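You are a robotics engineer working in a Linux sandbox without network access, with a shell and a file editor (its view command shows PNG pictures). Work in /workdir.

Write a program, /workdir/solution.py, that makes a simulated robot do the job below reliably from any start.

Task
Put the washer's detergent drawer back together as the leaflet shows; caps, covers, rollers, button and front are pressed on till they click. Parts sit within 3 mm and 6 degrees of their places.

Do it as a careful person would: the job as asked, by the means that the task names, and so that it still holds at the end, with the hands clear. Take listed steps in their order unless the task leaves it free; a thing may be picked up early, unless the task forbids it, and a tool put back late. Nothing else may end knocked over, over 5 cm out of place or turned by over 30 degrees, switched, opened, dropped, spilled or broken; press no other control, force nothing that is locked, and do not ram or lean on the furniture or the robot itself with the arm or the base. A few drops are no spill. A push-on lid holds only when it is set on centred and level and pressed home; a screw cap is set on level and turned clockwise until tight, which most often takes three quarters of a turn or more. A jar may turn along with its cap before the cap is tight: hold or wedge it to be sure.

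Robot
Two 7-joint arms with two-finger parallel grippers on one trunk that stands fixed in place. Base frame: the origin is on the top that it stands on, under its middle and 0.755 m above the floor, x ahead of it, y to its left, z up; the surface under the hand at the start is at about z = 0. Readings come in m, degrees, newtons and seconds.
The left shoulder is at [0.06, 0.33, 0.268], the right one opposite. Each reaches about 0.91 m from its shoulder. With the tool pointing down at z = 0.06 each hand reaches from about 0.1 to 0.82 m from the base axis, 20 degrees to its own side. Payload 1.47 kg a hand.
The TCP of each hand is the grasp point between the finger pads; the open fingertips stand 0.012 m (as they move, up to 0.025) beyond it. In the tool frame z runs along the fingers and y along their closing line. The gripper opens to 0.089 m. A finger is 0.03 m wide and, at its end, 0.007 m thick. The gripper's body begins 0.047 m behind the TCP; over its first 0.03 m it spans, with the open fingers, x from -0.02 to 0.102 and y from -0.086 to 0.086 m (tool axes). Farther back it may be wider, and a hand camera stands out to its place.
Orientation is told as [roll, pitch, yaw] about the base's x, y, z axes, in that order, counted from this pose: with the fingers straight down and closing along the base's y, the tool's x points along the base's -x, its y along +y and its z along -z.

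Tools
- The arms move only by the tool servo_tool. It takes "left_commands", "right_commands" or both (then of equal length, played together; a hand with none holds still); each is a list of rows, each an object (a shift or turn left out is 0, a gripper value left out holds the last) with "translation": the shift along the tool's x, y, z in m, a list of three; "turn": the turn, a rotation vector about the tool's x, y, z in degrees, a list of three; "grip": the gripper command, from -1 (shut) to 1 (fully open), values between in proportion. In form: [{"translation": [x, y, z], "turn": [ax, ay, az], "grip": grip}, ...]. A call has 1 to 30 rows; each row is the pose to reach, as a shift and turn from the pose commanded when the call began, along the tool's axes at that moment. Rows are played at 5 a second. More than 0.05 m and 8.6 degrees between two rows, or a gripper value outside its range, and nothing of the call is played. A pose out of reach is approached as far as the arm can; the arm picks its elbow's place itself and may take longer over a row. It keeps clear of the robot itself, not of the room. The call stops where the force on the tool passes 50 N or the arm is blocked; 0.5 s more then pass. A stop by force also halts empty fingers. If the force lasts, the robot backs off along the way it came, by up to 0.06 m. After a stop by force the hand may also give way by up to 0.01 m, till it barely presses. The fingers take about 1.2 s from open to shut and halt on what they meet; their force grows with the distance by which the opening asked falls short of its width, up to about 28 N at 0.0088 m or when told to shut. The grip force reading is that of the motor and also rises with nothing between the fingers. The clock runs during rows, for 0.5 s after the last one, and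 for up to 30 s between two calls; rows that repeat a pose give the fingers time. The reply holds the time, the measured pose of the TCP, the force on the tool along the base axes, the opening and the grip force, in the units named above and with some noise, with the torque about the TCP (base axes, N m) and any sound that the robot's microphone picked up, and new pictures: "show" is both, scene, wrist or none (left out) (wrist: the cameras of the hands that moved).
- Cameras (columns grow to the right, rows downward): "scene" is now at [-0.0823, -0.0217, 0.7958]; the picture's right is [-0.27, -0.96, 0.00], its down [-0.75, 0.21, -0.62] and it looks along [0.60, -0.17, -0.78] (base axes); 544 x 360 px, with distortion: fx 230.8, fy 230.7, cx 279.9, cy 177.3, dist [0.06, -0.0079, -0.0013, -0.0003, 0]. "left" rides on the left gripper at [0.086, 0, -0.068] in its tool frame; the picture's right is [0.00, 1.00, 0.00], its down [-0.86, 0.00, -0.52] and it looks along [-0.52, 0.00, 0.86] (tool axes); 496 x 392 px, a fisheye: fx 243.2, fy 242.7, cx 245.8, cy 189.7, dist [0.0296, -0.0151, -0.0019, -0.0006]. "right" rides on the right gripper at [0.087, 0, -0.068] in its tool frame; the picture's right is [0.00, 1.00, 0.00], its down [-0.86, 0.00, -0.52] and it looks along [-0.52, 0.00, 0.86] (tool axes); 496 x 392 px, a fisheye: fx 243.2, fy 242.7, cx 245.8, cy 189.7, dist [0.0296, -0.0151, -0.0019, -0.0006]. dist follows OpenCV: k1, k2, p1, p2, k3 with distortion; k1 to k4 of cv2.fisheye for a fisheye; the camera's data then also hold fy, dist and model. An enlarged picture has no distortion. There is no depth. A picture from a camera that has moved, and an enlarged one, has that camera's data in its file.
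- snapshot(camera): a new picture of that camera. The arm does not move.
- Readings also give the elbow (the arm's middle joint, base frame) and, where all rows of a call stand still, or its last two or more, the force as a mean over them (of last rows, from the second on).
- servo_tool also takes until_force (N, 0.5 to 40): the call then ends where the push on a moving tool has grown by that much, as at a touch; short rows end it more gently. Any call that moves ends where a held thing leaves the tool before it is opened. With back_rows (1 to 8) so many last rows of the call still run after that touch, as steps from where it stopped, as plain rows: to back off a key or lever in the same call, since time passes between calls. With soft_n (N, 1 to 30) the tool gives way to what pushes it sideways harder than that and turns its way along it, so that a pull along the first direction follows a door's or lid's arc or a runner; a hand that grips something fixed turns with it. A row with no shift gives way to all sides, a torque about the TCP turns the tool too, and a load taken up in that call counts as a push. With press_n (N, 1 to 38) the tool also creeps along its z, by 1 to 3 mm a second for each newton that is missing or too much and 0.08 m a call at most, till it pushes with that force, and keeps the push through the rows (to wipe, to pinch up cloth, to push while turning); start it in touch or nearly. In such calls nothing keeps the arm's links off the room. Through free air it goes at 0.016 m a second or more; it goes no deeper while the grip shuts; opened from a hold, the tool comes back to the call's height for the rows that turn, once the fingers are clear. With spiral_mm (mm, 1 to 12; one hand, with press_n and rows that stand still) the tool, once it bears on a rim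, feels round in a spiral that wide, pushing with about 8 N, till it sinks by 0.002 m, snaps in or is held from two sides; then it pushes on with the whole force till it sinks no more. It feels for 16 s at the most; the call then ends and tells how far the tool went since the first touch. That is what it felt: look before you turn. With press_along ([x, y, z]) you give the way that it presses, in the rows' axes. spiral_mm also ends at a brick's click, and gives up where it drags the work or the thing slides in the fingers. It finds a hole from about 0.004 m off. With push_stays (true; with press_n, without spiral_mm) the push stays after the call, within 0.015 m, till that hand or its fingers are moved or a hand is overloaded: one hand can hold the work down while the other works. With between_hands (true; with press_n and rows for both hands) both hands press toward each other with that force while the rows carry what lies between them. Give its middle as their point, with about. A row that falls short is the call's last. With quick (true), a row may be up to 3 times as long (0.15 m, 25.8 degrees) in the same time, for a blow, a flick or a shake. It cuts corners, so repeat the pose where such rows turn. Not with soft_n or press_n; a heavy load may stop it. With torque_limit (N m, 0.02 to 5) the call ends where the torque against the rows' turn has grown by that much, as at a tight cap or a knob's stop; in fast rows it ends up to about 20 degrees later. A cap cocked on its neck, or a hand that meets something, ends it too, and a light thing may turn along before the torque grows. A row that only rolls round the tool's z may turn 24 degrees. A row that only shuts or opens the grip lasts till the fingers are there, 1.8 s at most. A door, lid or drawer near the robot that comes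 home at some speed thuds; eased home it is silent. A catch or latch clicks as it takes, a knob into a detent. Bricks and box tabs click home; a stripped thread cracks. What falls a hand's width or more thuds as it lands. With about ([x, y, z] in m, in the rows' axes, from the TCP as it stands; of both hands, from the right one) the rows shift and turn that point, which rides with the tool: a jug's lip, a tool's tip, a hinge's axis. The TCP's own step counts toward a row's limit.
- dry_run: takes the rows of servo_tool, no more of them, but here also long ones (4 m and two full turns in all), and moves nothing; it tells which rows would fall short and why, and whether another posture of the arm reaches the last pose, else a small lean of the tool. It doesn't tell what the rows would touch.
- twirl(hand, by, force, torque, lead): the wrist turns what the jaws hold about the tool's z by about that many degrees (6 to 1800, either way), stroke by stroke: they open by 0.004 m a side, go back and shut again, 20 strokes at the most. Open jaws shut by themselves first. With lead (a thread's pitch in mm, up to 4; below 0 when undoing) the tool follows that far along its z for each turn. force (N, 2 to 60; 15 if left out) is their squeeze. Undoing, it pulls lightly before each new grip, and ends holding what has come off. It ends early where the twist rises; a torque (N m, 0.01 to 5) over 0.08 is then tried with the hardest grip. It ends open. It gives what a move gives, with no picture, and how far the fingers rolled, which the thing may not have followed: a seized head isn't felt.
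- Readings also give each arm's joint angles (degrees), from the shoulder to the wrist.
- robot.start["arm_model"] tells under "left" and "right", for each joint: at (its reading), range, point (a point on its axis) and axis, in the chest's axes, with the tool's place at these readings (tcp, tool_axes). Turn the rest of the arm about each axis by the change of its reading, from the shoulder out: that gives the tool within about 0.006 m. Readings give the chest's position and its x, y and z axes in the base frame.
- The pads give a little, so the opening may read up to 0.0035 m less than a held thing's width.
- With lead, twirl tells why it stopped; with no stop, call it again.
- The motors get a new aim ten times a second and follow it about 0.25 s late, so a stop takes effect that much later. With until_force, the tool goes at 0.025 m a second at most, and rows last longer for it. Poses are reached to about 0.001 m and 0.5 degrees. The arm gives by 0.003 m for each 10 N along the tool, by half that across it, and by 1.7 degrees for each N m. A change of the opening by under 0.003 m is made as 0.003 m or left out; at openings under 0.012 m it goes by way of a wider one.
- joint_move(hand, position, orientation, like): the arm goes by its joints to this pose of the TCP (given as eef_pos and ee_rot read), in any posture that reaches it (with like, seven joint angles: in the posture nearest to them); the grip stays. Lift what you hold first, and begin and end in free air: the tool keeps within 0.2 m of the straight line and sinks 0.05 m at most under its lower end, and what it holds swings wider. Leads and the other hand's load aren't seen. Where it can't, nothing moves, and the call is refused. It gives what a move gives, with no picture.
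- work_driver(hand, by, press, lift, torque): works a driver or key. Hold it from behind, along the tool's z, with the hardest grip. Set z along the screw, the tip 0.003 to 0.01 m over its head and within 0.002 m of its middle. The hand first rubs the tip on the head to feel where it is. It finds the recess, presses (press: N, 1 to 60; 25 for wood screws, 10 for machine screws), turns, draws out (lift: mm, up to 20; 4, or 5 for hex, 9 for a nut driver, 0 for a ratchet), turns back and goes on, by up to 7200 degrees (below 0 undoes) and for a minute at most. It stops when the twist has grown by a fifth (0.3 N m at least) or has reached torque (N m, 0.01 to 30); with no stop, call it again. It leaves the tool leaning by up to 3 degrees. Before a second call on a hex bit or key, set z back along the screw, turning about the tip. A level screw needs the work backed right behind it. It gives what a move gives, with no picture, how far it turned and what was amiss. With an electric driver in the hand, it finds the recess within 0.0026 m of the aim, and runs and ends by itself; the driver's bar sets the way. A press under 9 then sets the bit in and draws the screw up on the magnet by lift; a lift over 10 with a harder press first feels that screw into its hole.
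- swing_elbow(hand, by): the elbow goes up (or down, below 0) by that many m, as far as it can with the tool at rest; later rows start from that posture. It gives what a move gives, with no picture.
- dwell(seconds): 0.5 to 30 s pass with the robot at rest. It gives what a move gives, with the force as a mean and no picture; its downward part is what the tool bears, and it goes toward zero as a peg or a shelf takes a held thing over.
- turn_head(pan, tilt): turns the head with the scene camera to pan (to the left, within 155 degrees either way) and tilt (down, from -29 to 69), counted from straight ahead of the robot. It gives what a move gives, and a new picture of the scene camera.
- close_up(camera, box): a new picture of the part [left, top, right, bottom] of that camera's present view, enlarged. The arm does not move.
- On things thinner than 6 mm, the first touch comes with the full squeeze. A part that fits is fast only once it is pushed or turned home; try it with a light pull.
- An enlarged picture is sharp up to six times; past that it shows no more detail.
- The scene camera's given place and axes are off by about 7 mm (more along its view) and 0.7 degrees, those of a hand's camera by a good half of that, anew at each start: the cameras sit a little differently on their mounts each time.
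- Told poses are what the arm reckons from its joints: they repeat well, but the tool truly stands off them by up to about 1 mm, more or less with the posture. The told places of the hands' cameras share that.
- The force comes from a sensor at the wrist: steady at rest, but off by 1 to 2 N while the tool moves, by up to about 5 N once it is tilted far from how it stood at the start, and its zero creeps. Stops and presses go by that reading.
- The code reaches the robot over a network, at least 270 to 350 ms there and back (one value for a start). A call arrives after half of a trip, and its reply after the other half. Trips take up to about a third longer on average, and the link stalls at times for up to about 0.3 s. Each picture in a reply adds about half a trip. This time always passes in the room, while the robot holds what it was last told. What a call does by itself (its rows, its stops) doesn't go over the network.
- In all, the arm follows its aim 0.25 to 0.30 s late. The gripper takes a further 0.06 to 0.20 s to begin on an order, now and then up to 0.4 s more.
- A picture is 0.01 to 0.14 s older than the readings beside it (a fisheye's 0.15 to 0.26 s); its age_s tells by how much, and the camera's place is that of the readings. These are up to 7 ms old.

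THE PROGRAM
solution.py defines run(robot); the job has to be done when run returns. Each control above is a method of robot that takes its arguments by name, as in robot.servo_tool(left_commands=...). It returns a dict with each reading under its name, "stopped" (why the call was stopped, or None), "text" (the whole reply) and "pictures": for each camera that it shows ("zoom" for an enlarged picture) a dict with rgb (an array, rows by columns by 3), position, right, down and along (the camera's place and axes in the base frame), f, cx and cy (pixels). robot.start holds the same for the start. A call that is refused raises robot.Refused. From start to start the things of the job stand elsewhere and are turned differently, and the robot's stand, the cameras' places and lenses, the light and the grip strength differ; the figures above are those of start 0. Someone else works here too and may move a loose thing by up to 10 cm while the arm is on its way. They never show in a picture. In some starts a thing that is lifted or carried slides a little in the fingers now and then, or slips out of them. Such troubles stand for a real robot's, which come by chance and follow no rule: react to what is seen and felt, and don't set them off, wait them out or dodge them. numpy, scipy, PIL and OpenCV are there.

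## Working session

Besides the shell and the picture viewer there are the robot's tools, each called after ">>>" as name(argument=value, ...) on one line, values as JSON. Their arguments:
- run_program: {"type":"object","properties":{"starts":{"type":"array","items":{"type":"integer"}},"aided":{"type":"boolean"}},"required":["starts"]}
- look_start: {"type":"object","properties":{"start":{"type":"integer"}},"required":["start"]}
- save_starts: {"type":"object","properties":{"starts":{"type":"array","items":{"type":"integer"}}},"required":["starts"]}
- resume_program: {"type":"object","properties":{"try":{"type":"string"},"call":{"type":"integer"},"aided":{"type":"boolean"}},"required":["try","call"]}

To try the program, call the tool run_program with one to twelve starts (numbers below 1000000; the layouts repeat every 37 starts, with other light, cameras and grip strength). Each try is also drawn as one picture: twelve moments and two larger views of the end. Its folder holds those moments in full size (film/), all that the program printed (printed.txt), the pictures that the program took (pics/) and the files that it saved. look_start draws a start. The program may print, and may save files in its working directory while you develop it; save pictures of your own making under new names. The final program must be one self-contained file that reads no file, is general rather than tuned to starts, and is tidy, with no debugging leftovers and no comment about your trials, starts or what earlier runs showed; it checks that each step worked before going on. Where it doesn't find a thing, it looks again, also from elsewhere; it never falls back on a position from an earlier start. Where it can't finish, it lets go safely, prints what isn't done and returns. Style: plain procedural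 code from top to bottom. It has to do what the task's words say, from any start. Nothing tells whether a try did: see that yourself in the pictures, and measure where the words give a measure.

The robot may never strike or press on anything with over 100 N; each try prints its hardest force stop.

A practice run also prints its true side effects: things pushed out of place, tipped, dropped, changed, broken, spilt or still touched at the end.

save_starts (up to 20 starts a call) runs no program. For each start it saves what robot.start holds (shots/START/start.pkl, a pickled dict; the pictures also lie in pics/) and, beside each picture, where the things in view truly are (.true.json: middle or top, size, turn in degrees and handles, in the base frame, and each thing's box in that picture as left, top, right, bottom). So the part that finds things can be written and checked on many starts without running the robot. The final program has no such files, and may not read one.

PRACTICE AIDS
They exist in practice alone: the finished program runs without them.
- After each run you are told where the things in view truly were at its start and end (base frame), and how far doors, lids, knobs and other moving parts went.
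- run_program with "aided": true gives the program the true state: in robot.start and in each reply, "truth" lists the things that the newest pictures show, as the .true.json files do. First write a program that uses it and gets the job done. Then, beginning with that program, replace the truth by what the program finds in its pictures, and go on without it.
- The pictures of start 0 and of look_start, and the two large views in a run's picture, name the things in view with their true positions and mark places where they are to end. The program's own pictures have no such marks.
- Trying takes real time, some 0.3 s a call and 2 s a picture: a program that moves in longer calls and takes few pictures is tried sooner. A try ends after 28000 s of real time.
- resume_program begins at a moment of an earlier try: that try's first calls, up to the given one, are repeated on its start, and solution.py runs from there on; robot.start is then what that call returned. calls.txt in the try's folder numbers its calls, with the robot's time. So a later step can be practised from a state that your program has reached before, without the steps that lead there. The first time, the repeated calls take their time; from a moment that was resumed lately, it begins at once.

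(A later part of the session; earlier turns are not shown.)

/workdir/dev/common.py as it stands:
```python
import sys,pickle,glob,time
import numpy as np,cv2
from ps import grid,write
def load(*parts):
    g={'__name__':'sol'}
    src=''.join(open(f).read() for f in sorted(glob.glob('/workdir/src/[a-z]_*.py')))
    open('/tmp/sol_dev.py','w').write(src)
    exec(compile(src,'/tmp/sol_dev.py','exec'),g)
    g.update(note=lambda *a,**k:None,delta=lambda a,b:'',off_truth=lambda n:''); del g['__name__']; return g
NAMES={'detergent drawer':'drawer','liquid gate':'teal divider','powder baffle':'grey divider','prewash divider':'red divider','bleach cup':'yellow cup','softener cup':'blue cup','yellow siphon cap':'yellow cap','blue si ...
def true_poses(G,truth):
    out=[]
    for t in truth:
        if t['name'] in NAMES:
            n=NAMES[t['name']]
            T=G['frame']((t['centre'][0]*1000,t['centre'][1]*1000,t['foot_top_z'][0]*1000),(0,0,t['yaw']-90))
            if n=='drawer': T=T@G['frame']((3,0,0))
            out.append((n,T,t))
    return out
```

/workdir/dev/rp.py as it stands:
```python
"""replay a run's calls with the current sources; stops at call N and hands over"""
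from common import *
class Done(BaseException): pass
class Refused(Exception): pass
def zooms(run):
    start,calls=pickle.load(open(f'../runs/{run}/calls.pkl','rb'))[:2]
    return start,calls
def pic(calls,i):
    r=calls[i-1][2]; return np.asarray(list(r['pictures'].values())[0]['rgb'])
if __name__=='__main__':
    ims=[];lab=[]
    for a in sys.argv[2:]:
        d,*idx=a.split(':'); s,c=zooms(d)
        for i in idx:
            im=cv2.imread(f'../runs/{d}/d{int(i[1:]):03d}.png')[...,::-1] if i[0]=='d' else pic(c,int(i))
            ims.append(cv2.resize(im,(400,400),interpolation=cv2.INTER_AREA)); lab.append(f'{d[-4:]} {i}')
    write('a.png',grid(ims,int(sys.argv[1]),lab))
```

>>> run_program(starts=[6,22,7,1,13,16], aided=true)

```text
start 6: the program ran to its end; ended at 1569 s after 665 calls; force stops 0; side effects: none; picture: runs/024_start6/film.png
truly, at the start (base frame, m): detergent drawer middle [0.535, -0.267, 0.024], turned 88.0 degrees; liquid gate middle [0.506, -0.623, 0.035], turned 83.0 degrees; powder baffle middle [0.516, -0.543, 0.035], turned 83.0 degrees; prewash divider middle [0.525, -0.469, 0.035], turned 83.0 degrees; bleach cup middle [0.475, -0.04, 0.031], turned 90.0 degrees; softener cup middle [0.475, 0.033, 0.031], turned 90.0 degrees; yellow siphon cap middle [0.493, 0.107, 0.036], turned 90.0 degrees; yellow cup cover middle [0.578, -0.036, 0.018], turned 90.0 degrees; guide roller middle [0.579, -0.558, 0.012], turned 83.0 degrees; blue siphon cap middle [0.437, 0.107, 0.036], turned 90.0 degrees; blue cup cover middle [0.578, 0.037, 0.018], turned 90.0 degrees; guide roller middle [0.587, -0.494, 0.012], turned 83.0 degrees; release button middle [0.57, 0.115, 0.019], turned 90.0 degrees; drawer front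 panel middle [0.447, -0.54, 0.04], turned 83.0 degrees; detergent drawer leaflet middle [0.26, -0.25, 0.133], turned 90.0 degrees; green drying tray middle [0.51, 0.045, 0.006], turned 90.0 degrees
truly, at the end (base frame, m): detergent drawer middle [0.539, -0.267, 0.024], turned 88.0 degrees; liquid gate middle [0.562, -0.268, 0.034], turned 88.0 degrees; powder baffle middle [0.471, -0.265, 0.034], turned 88.0 degrees; prewash divider middle [0.485, -0.317, 0.034], turned 88.0 degrees; bleach cup middle [0.586, -0.321, 0.03], turned 88.0 degrees; softener cup middle [0.589, -0.215, 0.03], turned 88.0 degrees; yellow siphon cap middle [0.558, -0.32, 0.043], turned 56.0 degrees; yellow cup cover middle [0.608, -0.322, 0.062], turned 88.0 degrees; guide roller middle [0.424, -0.322, 0.031], turned 103.0 degrees; blue siphon cap middle [0.561, -0.214, 0.043], turned 58.0 degrees; blue cup cover middle [0.611, -0.216, 0.062], turned 88.0 degrees; guide roller middle [0.428, -0.204, 0.031], turned 98.0 degrees; release button middle [0.478, -0.212, 0.048], turned 89.0 degrees; drawer front panel middle [0.653, -0.271, 0.04], turned 88.0 degrees; detergent drawer leaflet middle [0.26, -0.25, 0.133], turned 90.0 degrees; green drying tray middle [0.515, -0.548, 0.009], turned 83.0 degrees
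teal divider: stopped in row 6 (right hand): the held thing left the tool; the commanded pose is now the measured one
teal divider: stopped in row 10 (right hand): the held thing left the tool; the commanded pose is now the measured one
teal divider: stopped in row 7 (right hand): the held thing left the tool; the commanded pose is now the measured one
teal divider: stopped in row 5 (right hand): the held thing left the tool; the commanded pose is now the measured one
blue cup: stopped in row 6 (right hand): the held thing left the tool; the commanded pose is now the measured one
right roller: the fingers haven't got it properly
The drawer is back together.

start 22: the program ran to its end; ended at 1310 s after 550 calls; force stops 0; side effects: none; picture: runs/024_start22/film.png
truly, at the start (base frame, m): detergent drawer middle [0.582, -0.191, 0.024], turned 82.0 degrees; liquid gate middle [0.549, -0.579, 0.035], turned 84.0 degrees; powder baffle middle [0.557, -0.5, 0.035], turned 84.0 degrees; prewash divider middle [0.565, -0.425, 0.035], turned 84.0 degrees; bleach cup middle [0.557, 0.053, 0.031], turned 91.0 degrees; softener cup middle [0.527, 0.109, 0.031], turned 94.0 degrees; yellow siphon cap middle [0.54, 0.184, 0.036], turned 94.0 degrees; yellow cup cover middle [0.636, 0.047, 0.018], turned 92.0 degrees; guide roller middle [0.621, -0.513, 0.012], turned 84.0 degrees; blue siphon cap middle [0.484, 0.18, 0.036], turned 94.0 degrees; blue cup cover middle [0.629, 0.12, 0.018], turned 94.0 degrees; guide roller middle [0.627, -0.449, 0.012], turned 84.0 degrees; release button middle [0.616, 0.197, 0.019], turned 94.0 degrees; drawer front panel middle [0.49, -0.498, 0.04], turned 84.0 degrees; detergent drawer leaflet middle [0.463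, -0.165, 0.097], turned 127.0 degrees; green drying tray middle [0.561, 0.123, 0.006], turned 94.0 degrees
truly, at the end (base frame, m): detergent drawer middle [0.586, -0.193, 0.024], turned 83.0 degrees; liquid gate middle [0.609, -0.196, 0.034], turned 83.0 degrees; powder baffle middle [0.52, -0.185, 0.034], turned 83.0 degrees; prewash divider middle [0.528, -0.239, 0.034], turned 83.0 degrees; bleach cup middle [0.629, -0.252, 0.03], turned 83.0 degrees; softener cup middle [0.641, -0.147, 0.03], turned 83.0 degrees; yellow siphon cap middle [0.601, -0.249, 0.043], turned 85.0 degrees; yellow cup cover middle [0.65, -0.255, 0.062], turned 83.0 degrees; guide roller middle [0.621, -0.513, 0.012], turned 84.0 degrees; blue siphon cap middle [0.614, -0.143, 0.043], turned 71.0 degrees; blue cup cover middle [0.663, -0.149, 0.062], turned 83.0 degrees; guide roller middle [0.482, -0.121, 0.031], turned 92.0 degrees; release button middle [0.531, -0.133, 0.048], turned 117.0 degrees; drawer front panel middle [0.489, -0.498, 0.04], turned 83.0 degrees; green drying tray middle [0.556, -0.505, 0.009], turned 84.0 degrees
blue cup: the hand has met something on its way down
blue cup: stopped in row 12 (right hand): the held thing left the tool; the commanded pose is now the measured one
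right roller: there is no way to take it as it lies
right roller: there is no way to take it as it lies
right roller: there is no way to take it as it lies
right roller: there is no way to take it as it lies
right roller: there is no way to take it as it lies
right roller: there is no way to take it as it lies
right roller: there is no way to take it as it lies
right roller: there is no way to take it as it lies
right roller: there is no way to take it as it lies
right roller: there is no way to take it as it lies
right roller: there is no way to take it as it lies
right roller: there is no way to take it as it lies
Not fitted: right roller, front

start 7: the program ran to its end; ended at 904 s after 456 calls; force stops 0; side effects: none; picture: runs/024_start7/film.png
truly, at the start (base frame, m): detergent drawer middle [0.586, -0.28, 0.024], turned 79.0 degrees; liquid gate middle [0.58, -0.636, 0.035], turned 93.0 degrees; powder baffle middle [0.576, -0.556, 0.035], turned 93.0 degrees; prewash divider middle [0.575, -0.485, 0.037], turned 92.0 degrees; bleach cup middle [0.53, -0.039, 0.031], turned 90.0 degrees; softener cup middle [0.525, 0.033, 0.031], turned 90.0 degrees; yellow siphon cap middle [0.543, 0.107, 0.036], turned 90.0 degrees; yellow cup cover middle [0.628, -0.036, 0.018], turned 90.0 degrees; guide roller middle [0.641, -0.56, 0.012], turned 93.0 degrees; blue siphon cap middle [0.487, 0.107, 0.036], turned 90.0 degrees; blue cup cover middle [0.628, 0.037, 0.018], turned 90.0 degrees; release button middle [0.62, 0.115, 0.019], turned 90.0 degrees; drawer front panel middle [0.508, -0.564, 0.04], turned 93.0 degrees; green drying tray middle [0.56, 0.045, 0.006], turned 90.0 degrees; detergent drawer leaflet middle [0.643,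 -0.239, 0.097], turned 104.0 degrees
truly, at the end (base frame, m): detergent drawer middle [0.588, -0.281, 0.024], turned 79.0 degrees; liquid gate middle [0.61, -0.285, 0.034], turned 79.0 degrees; powder baffle middle [0.522, -0.267, 0.034], turned 79.0 degrees; prewash divider middle [0.526, -0.322, 0.034], turned 79.0 degrees; bleach cup middle [0.625, -0.343, 0.03], turned 78.0 degrees; softener cup middle [0.646, -0.239, 0.03], turned 79.0 degrees; yellow siphon cap middle [0.598, -0.337, 0.043], turned 67.0 degrees; yellow cup cover middle [0.647, -0.347, 0.062], turned 78.0 degrees; guide roller middle [0.465, -0.317, 0.031], turned 96.0 degrees; blue siphon cap middle [0.619, -0.233, 0.043], turned 57.0 degrees; blue cup cover middle [0.668, -0.243, 0.062], turned 79.0 degrees; guide roller middle [0.488, -0.201, 0.031], turned 100.0 degrees; release button middle [0.537, -0.217, 0.048], turned 106.0 degrees; drawer front panel middle [0.7, -0.303, 0.04], turned 79.0 degrees; green drying tray middle [0.577, -0.561, 0.009], turned 92.0 degrees; green drying tray middle [0.56, 0.045, 0.006], turned 90.0 degrees
The drawer is back together.

start 1: the program ran to its end; ended at 801 s after 412 calls; force stops 0; side effects: none; picture: runs/024_start1/film.png
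truly, at the start (base frame, m): detergent drawer middle [0.532, -0.194, 0.024], turned 100.0 degrees; liquid gate middle [0.522, -0.576, 0.035], turned 92.0 degrees; powder baffle middle [0.519, -0.496, 0.035], turned 92.0 degrees; prewash divider middle [0.516, -0.421, 0.035], turned 92.0 degrees; bleach cup middle [0.475, 0.01, 0.031], turned 90.0 degrees; softener cup middle [0.475, 0.083, 0.031], turned 90.0 degrees; yellow siphon cap middle [0.493, 0.157, 0.036], turned 90.0 degrees; yellow cup cover middle [0.578, 0.014, 0.018], turned 90.0 degrees; guide roller middle [0.584, -0.501, 0.012], turned 92.0 degrees; blue siphon cap middle [0.437, 0.157, 0.036], turned 90.0 degrees; blue cup cover middle [0.578, 0.087, 0.018], turned 90.0 degrees; guide roller middle [0.582, -0.437, 0.012], turned 92.0 degrees; release button middle [0.57, 0.165, 0.019], turned 90.0 degrees; drawer front panel middle [0.451, -0.503, 0.04], turned 92.0 degrees; detergent drawer leaflet middle [0.26, -0.2, 0.133], turned 90.0 degrees; green drying tray middle [0.51, 0.095, 0.006], turned 90.0 degrees
truly, at the end (base frame, m): detergent drawer middle [0.537, -0.193, 0.024], turned 100.0 degrees; liquid gate middle [0.56, -0.188, 0.034], turned 100.0 degrees; powder baffle middle [0.47, -0.204, 0.034], turned 100.0 degrees; prewash divider middle [0.495, -0.254, 0.034], turned 100.0 degrees; bleach cup middle [0.594, -0.236, 0.03], turned 100.0 degrees; softener cup middle [0.575, -0.132, 0.03], turned 100.0 degrees; yellow siphon cap middle [0.566, -0.241, 0.043], turned 58.0 degrees; yellow cup cover middle [0.615, -0.232, 0.062], turned 100.0 degrees; guide roller middle [0.415, -0.154, 0.031], turned 119.0 degrees; blue siphon cap middle [0.548, -0.137, 0.043], turned 72.0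 degrees; blue cup cover middle [0.597, -0.128, 0.062], turned 100.0 degrees; guide roller middle [0.436, -0.271, 0.031], turned 98.0 degrees; release button middle [0.466, -0.151, 0.048], turned 131.0 degrees; drawer front panel middle [0.65, -0.172, 0.04], turned 100.0 degrees; detergent drawer leaflet middle [0.264, -0.2, 0.133], turned 91.0 degrees; green drying tray middle [0.518, -0.501, 0.009], turned 92.0 degrees
The drawer is back together.

start 13: the program ran to its end; ended at 831 s after 429 calls; force stops 0; side effects: none; picture: runs/024_start13/film.png
truly, at the start (base frame, m): detergent drawer middle [0.513, -0.163, 0.024], turned 99.0 degrees; liquid gate middle [0.515, -0.521, 0.035], turned 88.0 degrees; powder baffle middle [0.517, -0.441, 0.035], turned 88.0 degrees; prewash divider middle [0.519, -0.366, 0.035], turned 88.0 degrees; bleach cup middle [0.475, 0.06, 0.031], turned 90.0 degrees; softener cup middle [0.475, 0.133, 0.031], turned 90.0 degrees; yellow siphon cap middle [0.493, 0.207, 0.036], turned 90.0 degrees; yellow cup cover middle [0.578, 0.064, 0.018], turned 90.0 degrees; guide roller middle [0.582, -0.45, 0.012], turned 88.0 degrees; blue siphon cap middle [0.437, 0.207, 0.036], turned 90.0 degrees; blue cup cover middle [0.578, 0.137, 0.018], turned 90.0 degrees; guide roller middle [0.584, -0.386, 0.012], turned 88.0 degrees; release button middle [0.57, 0.215, 0.019], turned 90.0 degrees; drawer front panel middle [0.449, -0.444, 0.04], turned 88.0 degrees; detergent drawer leaflet middle [0.26, -0.15, 0.133], turned 90.0 degrees; green drying tray middle [0.51, 0.145, 0.006], turned 90.0 degrees
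truly, at the end (base frame, m): detergent drawer middle [0.518, -0.161, 0.024], turned 100.0 degrees; liquid gate middle [0.541, -0.156, 0.034], turned 100.0 degrees; powder baffle middle [0.452, -0.172, 0.034], turned 100.0 degrees; prewash divider middle [0.476, -0.222, 0.034], turned 100.0 degrees; bleach cup middle [0.575, -0.204, 0.03], turned 100.0 degrees; softener cup middle [0.557, -0.1, 0.03], turned 100.0 degrees; yellow siphon cap middle [0.548, -0.209, 0.043], turned 136.0 degrees; yellow cup cover middle [0.597, -0.201, 0.062], turned 99.0 degrees; guide roller middle [0.417, -0.238, 0.031], turned 87.0 degrees; blue siphon cap middle [0.529, -0.105, 0.043], turned 72.0 degrees; blue cup cover middle [0.579, -0.096, 0.062], turned 100.0 degrees; guide roller middle [0.397, -0.122, 0.031], turned 97.0 degrees; release button middle [0.448, -0.119, 0.048], turned 133.0 degrees; drawer front panel middle [0.632, -0.141, 0.04], turned 100.0 degrees; detergent drawer leaflet middle [0.26, -0.15, 0.133], turned 90.0 degrees; green drying tray middle [0.517, -0.446, 0.009], turned 88.0 degrees
yellow cap: stopped in row 10 (right hand): the held thing left the tool; the commanded pose is now the measured one
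The drawer is back together.

start 16: the program ran to its end; ended at 917 s after 456 calls; force stops 0; side effects: none; picture: runs/024_start16/film.png
truly, at the start (base frame, m): detergent drawer middle [0.529, -0.256, 0.024], turned 70.0 degrees; liquid gate middle [0.493, -0.621, 0.035], turned 84.0 degrees; powder baffle middle [0.502, -0.541, 0.035], turned 84.0 degrees; prewash divider middle [0.51, -0.467, 0.035], turned 84.0 degrees; bleach cup middle [0.475, -0.04, 0.031], turned 90.0 degrees; softener cup middle [0.475, 0.033, 0.031], turned 90.0 degrees; yellow siphon cap middle [0.493, 0.107, 0.036], turned 90.0 degrees; yellow cup cover middle [0.578, -0.036, 0.018], turned 90.0 degrees; guide roller middle [0.566, -0.555, 0.012], turned 84.0 degrees; blue siphon cap middle [0.437, 0.107, 0.036], turned 90.0 degrees; blue cup cover middle [0.578, 0.037, 0.018], turned 90.0 degrees; guide roller middle [0.573, -0.492, 0.012], turned 84.0 degrees; release button middle [0.57, 0.115, 0.019], turned 90.0 degrees; drawer front panel middle [0.434, -0.539, 0.04], turned 84.0 degrees; detergent drawer leaflet middle [0.26, -0.25, 0.133], turned 90.0 degrees; green drying tray middle [0.501, -0.546, 0.009], turned 84.0 degrees
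truly, at the end (base frame, m): detergent drawer middle [0.536, -0.26, 0.024], turned 70.0 degrees; liquid gate middle [0.557, -0.268, 0.034], turned 70.0 degrees; powder baffle middle [0.473, -0.236, 0.034], turned 70.0 degrees; prewash divider middle [0.469, -0.291, 0.034], turned 69.0 degrees; bleach cup middle [0.564, -0.327, 0.03], turned 69.0 degrees; softener cup middle [0.6, -0.228, 0.03], turned 70.0 degrees; yellow siphon cap middle [0.538, -0.317, 0.043], turned 53.0 degrees; yellow cup cover middle [0.585, -0.335, 0.062], turned 69.0 degrees; guide roller middle [0.41, -0.276, 0.031], turned 88.0 degrees; blue siphon cap middle [0.574, -0.218, 0.043], turned 70.0 degrees; blue cup cover middle [0.621, -0.236, 0.062], turned 70.0 degrees; guide roller middle [0.451, -0.166, 0.031], turned 76.0 degrees; release button middle [0.496, -0.189, 0.048], turned 87.0 degrees; drawer front panel middle [0.644, -0.3, 0.04], turned 70.0 degrees; detergent drawer leaflet middle [0.26, -0.25, 0.133], turned 90.0 degrees; green drying tray middle [0.501, -0.546, 0.009], turned 84.0 degrees
blue cup: the hand has met something on its way down
The drawer is back together.
```

```bash
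cd /workdir; grep -n "roller" runs/024_start22/log.txt | cut -c1-220 | head -50; echo; grep -n "blue cup" runs/024_start22/log.txt | cut -c1-220 | head -50
```

```text
51:72 216 left roller 0.89 off [-0.3, -0.2, 0.0] yaw 6.0 tilt 0
52:72 216 right roller 0.92 off [-136.7, -63.3, 0.0] yaw 6.0 tilt 0
246:396 882 left roller plan True 0
247:400 891 left roller seen 0.94 [-0.7 -0.6 0.4 0.1 0.1 1.1] off [-0.3, -0.2, 0.0] yaw 6.0 tilt 0 [ 622. -449.   32.    0.    0.   -0.  166.] 24 <d40>
248:403 898 left roller down False False [-0.2 -0.2 -0.2 -0.1 -0.2 -0.1]
249:404 900 left roller gripped 23.6 [-0.3 -0.5  0.2]
253:411 909 left roller in hand [0.8, 0.79] [-0.2 0.4 -0.5 0.1 -0.2 0.0] <d41>
254:413 916 left roller enter [0. 0. 0.] [-0.2 -0.5 -4.5 -0.0 -0.1 0.2] [-0.1 -0.2 -0.1]
255:414 918 left roller in 0 [-0.2 -0.0 -1.8 -0.0 0.1 -0.2] [-0.2 -0.5  0.5]
256:419 927 left roller touch True 0.9
257:420 928 left roller press [-0.4  0.   5.7] [ 0.  -0.1 -0.2] 0
258:421 930 left roller press [-0.9  0.1 10.6] [-0.1  0.  -0.3] 0
260:422 932 left roller press [ 0.9  0.1 14.3] [-0.4 -0.3 -1.4] 1
263:426 936 left roller after 0.82 [-0.3 0.0 -0.1 0.0 0.4 15.2] off [-1.6, -0.1, -0.1] yaw 6.0 tilt 0 <d42>
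264:426 936 right roller plan False 0
265:426 936 MISHAP right roller there is no way to take it as it lies [ 472. -156.  114.]
268:437 960 right roller recognised 1.0 [1.0, 0.95, 0.86, 0.61, 0.61]
269:437 960 right roller inspected [ 484. -576.   20.] 1.0 off [-134.7, -24.3, 6.2] yaw -0.5 tilt 0 <d43>
270:437 960 right roller plan False 0
271:437 960 MISHAP right roller there is no way to take it as it lies [ 478. -588.  142.]
274:448 1003 right roller recognised 0.92 [0.92, 0.0]
275:448 1003 right roller inspected [ 486. -537.   20.] 0.92 off [-133.7, -23.9, 6.6] yaw -0.7 tilt 0 <d44>
276:448 1003 right roller plan False 0
277:448 1003 MISHAP right roller there is no way to take it as it lies [ 480. -550.  142.]
280:459 1028 right roller recognised 0.91 [0.91, 0.0]
281:459 1028 right roller inspected [ 487. -537.   20.] 0.91 off [-134.4, -24.6, 6.8] yaw -0.6 tilt 0 <d45>
282:459 1028 right roller plan False 0
283:459 1028 MISHAP right roller there is no way to take it as it lies [ 481. -550.  142.]
286:470 1053 right roller recognised 0.89 [0.89, 0.67, 0.34, 0.31, 0.26]
287:470 1053 right roller inspected [ 487. -538.   20.] 0.89 off [-134.4, -23.9, 6.8] yaw -0.5 tilt 0 <d46>
288:470 1053 right roller plan False 0
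289:470 1053 MISHAP right roller there is no way to take it as it lies [ 480. -550.  142.]
292:481 1088 right roller recognised 0.89 [0.89, 0.55, 0.55, 0.41, 0.35]
293:481 1088 right roller inspected [ 487. -537.   20.] 0.89 off [-134.2, -22.8, 6.8] yaw -0.6 tilt 0 <d47>
294:481 1088 right roller plan False 0
295:481 1088 MISHAP right roller there is no way to take it as it lies [ 481. -549.  142.]
298:492 1122 right roller recognised 0.9 [0.9, 0.88, 0.42, 0.39, 0.34]
299:492 1122 right roller inspected [ 487. -536.   20.] 0.9 off [-134.1, -22.9, 6.8] yaw -0.5 tilt 0 <d48>
300:492 1122 right roller plan False 0
301:492 1122 MISHAP right roller there is no way to take it as it lies [ 481. -548.  143.]
304:503 1156 right roller recognised 0.86 [0.86, 0.48, 0.47, 0.42, 0.41]
305:503 1156 right roller inspected [ 487. -536.   20.] 0.86 off [-134.2, -21.7, 6.8] yaw -0.5 tilt 0 <d49>
306:503 1156 right roller plan False 0
307:503 1156 MISHAP right roller there is no way to take it as it lies [ 481. -548.  142.]
310:514 1191 right roller recognised 0.86 [0.86, 0.56, 0.55, 0.51, 0.45]
311:514 1191 right roller inspected [ 487. -535.   20.] 0.86 off [-134.1, -19.1, 6.8] yaw -0.6 tilt 0 <d50>
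312:514 1191 right roller plan False 0
313:514 1191 MISHAP right roller there is no way to take it as it lies [ 481. -547.  142.]
316:525 1226 right roller recognised 0.88 [0.88, 0.49, 0.46, 0.44, 0.39]
317:525 1226 right roller inspected [ 487. -532.   20.] 0.88 off [-134.0, -18.2, 6.8] yaw -0.5 tilt 0 <d51>

41:72 216 blue cup 0.92 off [-1.2, -1.0, -0.0] yaw -0.2 tilt 0
94:142 368 blue cup plan True 0
95:146 376 blue cup seen 0.84 [0.1 -0.1 -0.3 -0.4 0.1 0.2] off [-1.2, -1.0, -0.0] yaw -0.2 tilt 0 [526. 108.  69.  -0.   0.   0. 184.] 42.8 <d15>
96:149 383 blue cup down True False [0.5 -0.5 -9.7 0.5 0.2 0.1]
97:150 384 MISHAP blue cup the hand has met something on its way down [526. 110.  99.]
102:161 404 blue cup recognised 0.9 [0.9, 0.9, 0.9, 0.1, 0.0]
103:161 404 blue cup inspected [526. 108.  20.] 0.9 off [-0.4, -0.7, 0.0] yaw -0.5 tilt 0 <d16>
104:161 404 blue cup plan True 22
105:165 421 blue cup seen 0.86 [-0.3 0.4 -0.3 0.2 -0.1 -0.0] off [-0.4, -0.7, 0.0] yaw -0.5 tilt 0 [535. 139.  79.   1. -15.   0. 184.] 42.8 <d17>
106:168 428 blue cup down False False [0.9 -0.7 -1.8 0.2 0.1 0.1]
107:169 430 blue cup gripped 41.6 [-1.   0.2  4.4]
109:171 436 MISHAP blue cup stopped in row 12 (right hand): the held thing left the tool; the commanded pose is now the measured one [ 634. -116.  166.]
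111:182 454 blue cup recognised 0.84 [0.87, 0.86, 0.84, 0.84, 0.84]
112:182 454 blue cup inspected [ 624. -116.   20.] 0.84 off [-1.2, -0.7, 0.0] yaw 0.1 tilt 0 <d18>
113:182 454 blue cup plan True 0
114:186 488 blue cup seen 0.9 [-0.4 0.4 -0.2 0.3 0.0 -0.1] off [-1.2, -0.7, 0.0] yaw 0.1 tilt 0 [611. -73.  64.   0.   0.  -0. 176.] 42.8 <d19>
115:189 494 blue cup down False False [0.1 -0.3 0.2 0.4 0.0 0.0]
116:190 497 blue cup gripped 42.8 [-0.2 -0.2  0.3]
120:197 504 blue cup in hand [0.82, 0.82] [0.2 0.0 0.0 0.3 -0.2 0.1] <d20>
121:199 510 blue cup enter [0. 0. 0.] [0.6 0.2 -4.5 0.2 -0.1 -0.1] [-0.5 -0.5 -0.6]
122:201 514 blue cup level [0.8 0.7 -3.3 0.5 0.1 0.0] [-0.6 -0.3 -0.6]
123:202 518 blue cup in 0 [0.8 0.1 -0.2 0.4 -0.1 -0.1] [-0.3 -0.2  1. ]
126:207 523 blue cup after 0.77 [-0.3 -0.3 -0.6 -0.5 0.3 0.2] off [-1.9, -0.7, -0.6] yaw -0.1 tilt 0 <d21>
147:246 591 blue cup 0.88 [-0.0 -0.6 -0.8 -0.1 0.3 0.1]
188:309 720 blue cup 0.36 [-0.9 -0.9 -1.0 -0.1 0.0 -0.0]
```

```bash
cd /workdir; grep -n "teal div\|blue cup\|right roller" runs/024_start6/log.txt | cut -c1-200 | head -120; grep -h "looked over" runs/024_start{6,7,1}/log.txt | cut -c1-140
```

```text
9:28 58 blue cup 0.86 off [0.3, -1.1, -0.0] yaw -0.0 tilt 0
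11:28 58 teal divider 0.63 off [0.0, -0.2, 0.0] yaw 1.0 tilt 0
20:28 58 right roller 0.7 off [1.2, -0.6, 0.0] yaw 7.0 tilt 0
49:75 167 teal divider plan True 0
50:79 174 teal divider seen 0.84 [0.6 -0.6 0.1 -0.4 0.1 -1.4] off [0.0, -0.2, 0.0] yaw 1.0 tilt 0 [ 507. -623.   71.   -0.    0.    0.   83.] 3 <d11>
51:82 181 teal divider down False False [-0.3 0.3 -0.1 -0.2 0.1 -0.0]
52:83 183 teal divider gripped 2.8 [0.1 0.1 0. ]
54:84 185 MISHAP teal divider stopped in row 6 (right hand): the held thing left the tool; the commanded pose is now the measured one [ 507. -624.  125.]
56:95 207 right roller recognised 0.88 [0.88, 0.0]
57:95 207 teal divider recognised 0.84 [0.84, 0.84, 0.83, 0.83, 0.41]
58:95 207 teal divider inspected [ 507. -624.   20.] 0.84 off [1.1, -0.9, 0.0] yaw 0.1 tilt 1 <d12>
59:95 207 teal divider plan True 0
60:99 226 teal divider seen 0.78 [0.0 0.1 -0.0 -0.0 0.3 0.1] off [1.1, -0.9, 0.0] yaw 0.1 tilt 1 [ 507. -624.   71.   -0.    0.    0.   83.] 3 <d13>
61:102 233 teal divider down False False [-0.3 -0.0 -0.1 -0.0 -0.1 -0.2]
62:103 235 teal divider gripped 2.8 [-0.6  0.1  0.1]
64:105 241 MISHAP teal divider stopped in row 10 (right hand): the held thing left the tool; the commanded pose is now the measured one [ 539. -401.  154.]
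66:116 261 teal divider recognised 0.0 [0.0, 0.0]
67:116 261 teal divider inspected [ 539. -402.   20.] 0 ? <d14>
68:120 270 teal divider recognised 0.22 [0.25, 0.23, 0.23, 0.22, 0.2]
69:124 294 teal divider recognised 0.64 [0.64, 0.64, 0.63, 0.63, 0.57]
70:131 322 teal divider recognised 0.86 [0.86, 0.86, 0.5, 0.45, 0.45]
71:131 322 teal divider inspected [ 516. -660.   20.] 0.86 off [0.4, -1.2, -0.5] yaw -0.6 tilt 9 <d15>
72:131 322 teal divider plan True 0
73:135 342 teal divider seen 0.91 [-0.1 0.2 0.2 0.4 -0.0 -0.2] off [0.4, -1.2, -0.5] yaw -0.6 tilt 9 [ 517. -653.   74.   -9.    1.    0.   85.] 3 <d16>
74:138 348 teal divider down False False [0.2 -0.2 0.1 -0.1 0.0 -0.2]
75:139 350 teal divider gripped 2.8 [ 0.1 -0.2  0. ]
77:140 352 MISHAP teal divider stopped in row 7 (right hand): the held thing left the tool; the commanded pose is now the measured one [ 518. -653.  130.]
79:151 374 teal divider recognised 0.77 [0.77, 0.51, 0.49, 0.41, 0.4]
80:151 374 teal divider inspected [ 517. -659.   20.] 0.77 off [1.2, -1.3, 0.0] yaw -0.6 tilt 11 <d17>
81:151 374 teal divider plan True 0
82:155 394 teal divider seen 0.9 [-0.2 -0.6 0.5 -0.6 0.0 -0.3] off [1.2, -1.3, 0.0] yaw -0.6 tilt 11 [ 517. -657.   75.  -11.    1.    0.   85.] 3 <d18>
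83:158 401 teal divider down False False [0.0 0.5 -0.1 -0.2 0.1 0.2]
84:159 403 teal divider gripped 2.8 [ 0.  -0.3 -0.1]
86:160 405 MISHAP teal divider stopped in row 5 (right hand): the held thing left the tool; the commanded pose is now the measured one [ 517. -658.  115.]
88:171 427 teal divider recognised 0.82 [0.82, 0.39, 0.38, 0.37, 0.37]
89:171 427 teal divider inspected [ 516. -665.   20.] 0.82 off [0.6, -1.1, 0.2] yaw -0.0 tilt 11 <d19>
90:171 427 teal divider plan True 0
91:175 446 teal divider seen 0.88 [-0.2 -0.5 0.1 -0.3 0.1 -0.1] off [0.6, -1.1, 0.2] yaw -0.0 tilt 11 [ 517. -658.   74.  -12.    1.    0.   85.] 3 <d20>
92:178 453 teal divider down False False [0.5 0.4 0.2 -0.3 -0.1 -0.0]
93:179 455 teal divider gripped 2.8 [ 0.2 -0.4  0.2]
97:186 465 teal divider in hand [0.43, 0.43] [-0.3 -0.2 -0.2 0.2 0.3 0.0] <d21>
98:188 471 teal divider enter [0. 0. 0.] [-0.0 -0.3 -4.1 0.2 -0.2 0.2] [1.3 0.  0.5]
99:189 474 teal divider in 0 [-0.2 -0.0 -0.3 0.1 0.0 -0.2] [-1.4 -0.4  5.2]
102:194 479 teal divider after 0.77 [0.5 0.2 -0.4 -0.1 -0.1 -0.4] off [1.3, 0.1, -0.7] yaw -0.4 tilt 0 <d22>
103:194 479 blue cup plan True 0
104:198 486 blue cup seen 0.85 [-0.4 1.1 -0.5 0.2 0.2 0.0] off [0.3, -1.1, -0.0] yaw -0.0 tilt 0 [475.  33.  69.   0.   0.  -0. 180.] 42.8 <d23>
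105:201 493 blue cup down False False [-0.6 0.2 0.5 0.1 -0.2 0.0]
106:202 495 blue cup gripped 42.4 [ 0.3 -0.4  0.6]
108:203 497 MISHAP blue cup stopped in row 6 (right hand): the held thing left the tool; the commanded pose is now the measured one [474.  33. 118.]
113:214 517 blue cup recognised 0.87 [0.87, 0.86, 0.86, 0.77, 0.77]
114:214 517 blue cup inspected [475.  33.  20.] 0.87 off [0.4, 0.3, 0.4] yaw -10.6 tilt 90 <d24>
115:214 517 blue cup plan False 2
116:218 553 blue cup seen 0.9 [-0.4 0.1 0.0 -0.1 0.1 0.2] off [0.4, 0.3, 0.4] yaw -10.6 tilt 90 [524.  78.  47.  -1.  15.   0. 182.] 52.0 <d25>
117:221 559 blue cup down False False [0.2 0.3 -0.0 0.2 -0.1 -0.1]
118:222 561 blue cup gripped 52.0 [-0.2  0.   1. ]
119:225 570 blue cup set down True [0.4 -0.4 0.0 -0.2 -0.0 0.1] [ 583. -129.   43.   -0.   15.    0.  180.] 90
121:238 593 blue cup recognised 0.81 [0.81, 0.81, 0.81, 0.81, 0.81]
122:238 593 blue cup inspected [ 533. -128.   20.] 0.81 off [0.5, -0.6, 0.4] yaw -5.2 tilt 90 <d26>
123:238 593 blue cup plan False 32
124:242 629 blue cup seen 0.76 [-0.7 0.3 -0.1 0.1 -0.0 0.3] off [0.5, -0.6, 0.4] yaw -5.2 tilt 90 [ 527. -130.   51.    0.   35.   -0.  180.] 52.0 <d27>
125:245 636 blue cup down False False [0.2 0.0 0.1 0.2 0.1 -0.0]
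126:246 638 blue cup gripped 52.0 [0.2 0.  0.4]
127:249 649 blue cup set down True [0.2 0.1 -0.0 0.1 0.2 0.1] [ 532. -158.   50.   49.    0.   -0.  270.] 90
129:262 676 blue cup recognised 0.78 [0.78, 0.78, 0.47, 0.39, 0.32]
130:262 676 blue cup inspected [ 533. -128.   20.] 0.78 off [0.8, -0.0, 0.0] yaw 56.8 tilt 90 <d28>
131:262 676 blue cup plan False 122
132:266 712 blue cup seen 0.9 [1.5 0.0 -0.5 0.3 -0.3 0.2] off [0.8, -0.0, 0.0] yaw 56.8 tilt 90 [ 494. -134.   69.   -0.  -35.    0.  180.] 42.8 <d29>
133:269 718 blue cup down False False [-0.1 -0.2 0.2 -0.1 -0.1 -0.1]
134:270 721 blue cup gripped 42.4 [-0.1 -0.8  1.4]
135:273 731 blue cup set down True [0.1 0.2 0.3 -0.0 -0.2 -0.0] [ 538. -128.   84.   -0.   35.    0.  180.] 20
137:286 753 blue cup recognised 0.8 [0.89, 0.89, 0.89, 0.89, 0.8]
138:286 753 blue cup inspected [ 532. -129.   20.] 0.8 off [1.1, -0.3, 0.0] yaw 0.1 tilt 0 <d30>
139:286 753 blue cup plan True 0
140:290 785 blue cup seen 0.87 [-0.3 0.5 -0.3 0.4 0.2 0.0] off [1.1, -0.3, 0.0] yaw 0.1 tilt 0 [ 532. -129.   64.    0.    0.   -0.  180.] 42.8 <d31>
141:293 792 blue cup down False False [0.1 -0.0 -0.3 0.0 -0.1 0.3]
142:294 794 blue cup gripped 42.4 [ 0.3 -0.6  0.7]
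146:301 801 blue cup in hand [0.84, 0.84] [0.1 1.1 -0.0 -0.2 -0.1 0.1] <d32>
147:303 807 blue cup enter [0. 0. 0.] [0.3 0.3 -4.3 0.0 -0.1 0.2] [ 0.1 -0.3 -0.1]
148:305 811 blue cup level [-0.5 0.1 -3.7 -0.1 0.1 0.1] [ 0.3 -0.5 -0.2]
149:306 814 blue cup in 0 [0.1 -0.3 -0.1 -0.3 0.0 -0.2] [ 0.6 -0.5  2.5]
152:311 819 blue cup after 0.79 [0.2 -0.5 0.0 -0.2 -0.1 0.1] off [0.9, -0.4, -0.2] yaw 0.0 tilt 0 <d33>
173:350 886 blue cup 0.9 [-0.2 -0.5 -0.8 -0.0 -0.1 0.2]
215:414 1002 blue cup 0.6 [-1.3 -0.2 -1.0 -0.1 -0.2 -0.3]
301:567 1389 right roller plan True 0
302:571 1397 right roller seen 0.81 [-0.1 0.4 0.2 -0.0 -0.3 -0.0] off [1.0, -1.2, 0.0] yaw 8.1 tilt 0 [ 576. -558.   32.   -0.   -0.    0.  166.] 24 <d58>
303:574 1404 right roller down False False [-0.2 0.0 0.4 0.1 -0.1 -0.1]
304:575 1406 right roller gripped 18.8 [ 0.6  0.  -0.1]
305:577 1409 MISHAP right roller the fingers haven't got it properly [ 576. -558.   51.]
307:588 1430 right roller recognised 0.92 [0.92, 0.08, 0.08, 0.01, 0.0]
308:588 1430 right roller inspected [ 580. -559.   20.] 0.92 off [1.2, -1.2, 0.0] yaw 6.2 tilt 0 <d59>
309:588 1430 right roller plan True 0
310:592 1439 right roller seen 0.8 [0.1 0.1 0.7 -0.4 -0.1 -5.4] off [1.2, -1.2, 0.0] yaw 6.2 tilt 0 [ 602. -511.   32.   -0.   -0.    0.  158.] 24 <d60>
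311:595 1446 right roller down False False [-0.1 -0.2 0.8 0.1 -0.1 0.2]
312:596 1448 right roller gripped 23.2 [ 0.9 -0.2  0.5]
316:603 1456 right roller in hand [0.72, 0.72] [-0.4 0.5 -0.4 -0.1 0.3 0.0] <d61>
317:605 1462 right roller enter [0. 0. 0.] [0.4 0.2 -4.0 -0.1 0.0 0.1] [ 0.7 -0.2  0. ]
318:606 1464 right roller in 0 [0.7 -0.1 -1.8 -0.1 -0.0 -0.1] [ 0.6 -0.2  0.4]
319:611 1473 right roller touch True 1.9
320:612 1474 right roller press [ 0.1 -0.1  5.5] [ 0.4 -0.  -0.2] 0
321:613 1476 right roller press [ 0.9 -0.7 10.8] [-0.  -0.  -0.3] 0
322:614 1478 right roller press [-1.1  0.3 19.1] [ 0.2 -0.1 -0.5] 0
323:615 1480 right roller press [-1.1 -0.1 24.5] [ 0.5 -0.1 -0.6] 0
325:616 1481 right roller press [ 0.5  0.4 27.5] [ 0.2  0.1 -1.5] 1
328:620 1485 right roller after 0.81 [-0.2 -0.1 0.3 -0.1 0.4 15.8] off [0.5, -0.6, -0.0] yaw 0.9 tilt 0 <d62>
350:659 1560 teal divider looked over 0.68 [0.2 0.1 -0.5 -0.0 -0.2 0.2] off [1.0, -0.1, -0.3] yaw -0.3 tilt 0
351:659 1560 blue cup looked over 0.67 [1.6 0.2 1.4 -0.1 -2.5 -0.4] off [-0.1, -1.3, -0.9] yaw -0.1 tilt 0
359:659 1560 right roller looked over 0.63 [0.3 0.0 -0.2 -0.3 -1.3 15.7] off [0.6, -0.8, 0.4] yaw 1.0 tilt 0
659 1560 red divider looked over 0.72 [-0.0 -0.1 -0.5 -0.2 -2.0 -179.6] off [1.4, -1.4, -0.0] yaw -1.0 tilt 0
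659 1560 grey divider looked over 0.8 [-0.6 -0.3 -0.2 -0.9 -0.1 -179.8] off [1.9, -0.7, -0.3] yaw -0.2 tilt 0
659 1560 teal divider looked over 0.68 [0.2 0.1 -0.5 -0.0 -0.2 0.2] off [1.0, -0.1, -0.3] yaw -0.3 tilt 0
659 1560 blue cup looked over 0.67 [1.6 0.2 1.4 -0.1 -2.5 -0.4] off [-0.1, -1.3, -0.9] yaw -0.1 tilt 0
659 1560 yellow cup looked over 0.78 [0.5 -0.8 0.5 -1.1 -0.7 -0.7] off [-0.0, -0.9, -0.6] yaw -0.8 tilt 0
659 1560 blue cap looked over 0.72 [-2.3 -0.1 0.3 -0.8 2.9 -30.2] off [-0.6, -1.4, 0.3] yaw -0.0 tilt 0
659 1560 yellow cap looked over 0.75 [-0.8 0.6 0.5 0.6 1.1 -29.7] off [-0.5, -0.7, 1.0] yaw 1.5 tilt 0
659 1560 blue cover looked over 0.6 [-0.2 -0.2 -1.6 3.8 0.4 179.6] off [0.5, -0.9, 1.0] yaw -0.2 tilt 0
659 1560 yellow cover looked over 0.71 [-0.2 0.2 -0.1 0.6 0.6 0.2] off [0.7, -1.1, 0.3] yaw -0.4 tilt 0
659 1560 button looked over 0.72 [-0.4 0.2 0.1 0.5 0.9 -0.2] off [1.4, -0.5, 0.4] yaw -0.8 tilt 0
659 1560 left roller looked over 0.73 [0.2 -0.2 -0.1 -0.8 -1.0 14.8] off [0.4, -0.9, 0.4] yaw 5.0 tilt 0
659 1560 right roller looked over 0.63 [0.3 0.0 -0.2 -0.3 -1.3 15.7] off [0.6, -0.8, 0.4] yaw 1.0 tilt 0
659 1560 front looked over 0.74 [-1.0 -0.2 -0.9 -0.1 0.8 0.2] off [1.6, -0.4, -0.9] yaw 0.4 tilt 0
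453 895 red divider looked over 0.8 [-0.2 -0.3 0.2 -1.5 -0.0 0.6] off [-0.1, -0.6, -0.5] yaw -0.1 tilt 0
453 895 grey divider looked over 0.86 [0.1 0.8 0.2 -0.0 -0.4 -180.0] off [0.1, -0.2, -0.5] yaw -0.2 tilt 0
453 895 teal divider looked over 0.8 [0.4 1.0 0.5 0.4 -0.2 0.9] off [0.2, -0.2, -1.1] yaw -0.0 tilt 0
453 895 blue cup looked over 0.83 [1.8 1.4 1.5 1.1 -1.8 0.3] off [-0.9, 0.5, -0.6] yaw -0.5 tilt 0
453 895 yellow cup looked over 0.65 [1.5 -0.8 1.9 -0.7 -2.2 -0.6] off [-1.2, 0.5, -0.9] yaw 0.0 tilt 0
453 895 blue cap looked over 0.83 [-1.4 -1.1 0.0 -1.5 1.8 -15.6] off [-2.3, 1.4, 1.0] yaw 7.1 tilt 0
453 895 yellow cap looked over 0.84 [-1.6 -0.0 -0.0 -0.1 2.2 -15.3] off [-1.9, -0.0, -0.4] yaw -4.0 tilt 0
453 895 blue cover looked over 0.62 [-0.2 -0.5 -1.3 2.5 1.8 179.5] off [-1.5, 1.7, 2.0] yaw -0.5 tilt 0
453 895 yellow cover looked over 0.7 [-0.1 0.2 -1.7 0.4 2.1 0.1] off [-1.3, -0.6, -1.2] yaw 0.6 tilt 0
453 895 button looked over 0.85 [0.0 0.1 0.2 -0.0 -0.1 30.1] off [-0.3, -0.1, 0.3] yaw 3.0 tilt 0
453 895 left roller looked over 0.76 [-0.1 0.1 -0.2 -0.1 0.5 14.4] off [-0.4, -0.1, 0.6] yaw -6.6 tilt 0
453 895 right roller looked over 0.76 [0.0 -0.1 -0.0 0.3 -0.2 16.0] off [-0.4, 0.1, 0.1] yaw -1.5 tilt 0
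453 895 front looked over 0.82 [0.6 0.1 -0.2 -0.1 -0.6 -0.1] off [0.1, -0.7, -1.9] yaw -0.5 tilt 0
409 791 red divider looked over 0.8 [-0.1 -0.7 -0.2 0.5 1.4 180.0] off [-0.7, 0.7, 0.1] yaw 0.1 tilt 0
409 791 grey divider looked over 0.85 [-0.3 0.7 0.3 0.6 -1.1 179.6] off [-0.6, 0.6, 0.2] yaw 0.5 tilt 0
409 791 teal divider looked over 0.84 [0.4 0.4 0.6 0.5 0.4 -179.8] off [-1.5, 0.6, -0.2] yaw 0.1 tilt 0
409 791 blue cup looked over 0.73 [0.3 -0.2 0.7 -0.8 -0.9 0.8] off [-2.2, 0.9, -0.6] yaw 0.1 tilt 0
409 791 yellow cup looked over 0.81 [0.9 -0.2 1.4 -0.9 -1.7 -0.3] off [-2.3, 1.6, -0.5] yaw -0.2 tilt 0
409 791 blue cap looked over 0.81 [-0.7 0.3 0.6 0.4 1.2 -30.5] off [-3.5, 1.4, 1.6] yaw -1.5 tilt 0
409 791 yellow cap looked over 0.82 [-1.3 0.5 0.2 -0.0 2.0 -45.1] off [-2.5, 1.5, 0.4] yaw -3.0 tilt 0
409 791 blue cover looked over 0.62 [-0.2 -0.7 -0.0 0.4 0.9 -0.8] off [-1.8, 1.0, 1.2] yaw 0.3 tilt 0
409 791 yellow cover looked over 0.69 [-0.2 0.2 -1.1 1.0 1.9 0.3] off [-1.0, 0.8, 1.2] yaw 0.8 tilt 0
409 791 button looked over 0.79 [0.1 -0.1 0.7 0.6 0.2 29.4] off [-0.6, 0.2, 0.9] yaw -1.4 tilt 0
409 791 left roller looked over 0.76 [0.4 -0.3 0.1 -0.5 -0.7 14.9] off [-1.5, -0.0, 0.7] yaw -3.4 tilt 0
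409 791 right roller looked over 0.72 [0.4 0.1 0.2 0.3 -1.3 1.1] off [-1.5, 0.7, 0.5] yaw 3.1 tilt 0
409 791 front looked over 0.77 [0.2 0.0 -0.2 0.0 -0.6 -0.0] off [-1.9, 0.6, -0.5] yaw 0.4 tilt 0
```

```bash
cd /workdir; grep -n "blue cup" runs/024_start16/log.txt | cut -c1-200 | head -12; grep -h " enter " runs/024*/log.txt | grep -v "\[0. 0. 0.\]\|\[0 0 0\]" | cut -c1-150; grep -h "in hand" runs/024*/log.txt | awk '{print}' | grep "\[0.[0-3]" | cut -c1-150; cd dev; python3 rp.py 4 024_start22:d4:d5:d43:d44
```

```text
9:28 58 blue cup 0.79 off [-1.6, -0.5, 0.0] yaw -0.9 tilt 0
62:98 208 blue cup plan True 0
63:102 215 blue cup seen 0.83 [-0.0 0.9 -0.6 -0.3 0.2 0.9] off [-1.6, -0.5, 0.0] yaw -0.9 tilt 0 [474.  34.  69.  -0.   0.   0. 180.] 42.8 <d14>
64:105 222 blue cup down True False [-0.1 -1.4 -7.9 0.3 0.1 -0.3]
65:106 224 MISHAP blue cup the hand has met something on its way down [473.  35.  97.]
70:117 244 blue cup recognised 0.78 [0.78, 0.77, 0.74, 0.73, 0.73]
71:117 244 blue cup inspected [473.  33.  20.] 0.78 off [-1.7, 0.6, 0.0] yaw -0.4 tilt 0 <d15>
72:117 244 blue cup plan False 38
73:121 280 blue cup seen 0.83 [-0.6 0.6 1.4 0.3 -0.4 0.0] off [-1.7, 0.6, 0.0] yaw -0.4 tilt 0 [461.  62.  71.  -0.  35.   0. 179.] 42.8 <d16>
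74:124 287 blue cup down False False [-0.4 -0.7 0.0 -0.1 -0.1 -0.0]
75:125 289 blue cup gripped 42.7 [0.5 1.3 0.6]
76:128 301 blue cup set down True [-1.0 -0.8 1.1 0.1 -0.2 0.0] [ 633. -108.   32.  -42.  -24.    0.  120.] 96
90 201 teal divider in hand [0.81, 0.81] [0.0 0.5 -0.3 -0.1 0.5 0.3] <d12>
195 388 yellow cap in hand [0.9, 0.89] [0.1 1.3 -0.6 0.5 0.0 0.1] <d24>
296 580 button in hand [0.75, 0.75] [0.3 -0.0 1.1 0.2 0.2 0.0] <d33>
385 739 front in hand [0.84, 0.84] [0.0 1.5 0.6 0.2 -0.4 -0.1] <d42>
67 154 grey divider in hand [0.72, 0.73] [0.1 -0.3 -0.1 -0.0 0.2 0.0] <d9>
280 559 yellow cover in hand [0.71, 0.71] [0.1 1.6 -1.1 0.3 -0.9 0.1] <d32>
313 621 button in hand [0.7, 0.71] [0.0 0.8 0.4 0.1 0.1 -0.0] <d35>
90 193 teal divider in hand [0.54, 0.53] [0.1 0.6 0.8 0.3 -0.2 -0.2] <d12>
367 756 left roller in hand [0.84, 0.83] [0.0 -2.0 -0.6 -0.1 -0.3 0.1] <d40>
197 504 blue cup in hand [0.82, 0.82] [0.2 0.0 0.0 0.3 -0.2 0.1] <d20>
67 152 grey divider in hand [0.57, 0.57] [0.0 -0.7 0.1 0.1 0.2 -0.1] <d9>
301 801 blue cup in hand [0.84, 0.84] [0.1 1.1 -0.0 -0.2 -0.1 0.1] <d32>
132 338 teal divider in hand [0.7, 0.7] [0.3 -0.5 -0.1 -0.0 0.3 0.4] <d13>
155 376 blue cup in hand [0.82, 0.83] [0.3 0.4 -0.1 -0.2 -0.2 -0.0] <d16>
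267 570 blue cover in hand [0.66, 0.66] [0.3 0.2 -0.4 -0.0 -1.6 -0.0] <d28>
335 690 button in hand [0.55, 0.55] [0.2 -0.0 0.2 0.0 0.2 0.0] <d34>
366 743 left roller in hand [0.85, 0.85] [0.3 0.0 -0.9 -0.0 0.0 -0.1] <d37>
429 847 front in hand [0.87, 0.87] [0.2 0.5 1.0 0.2 -0.3 -0.1] <d43>
```

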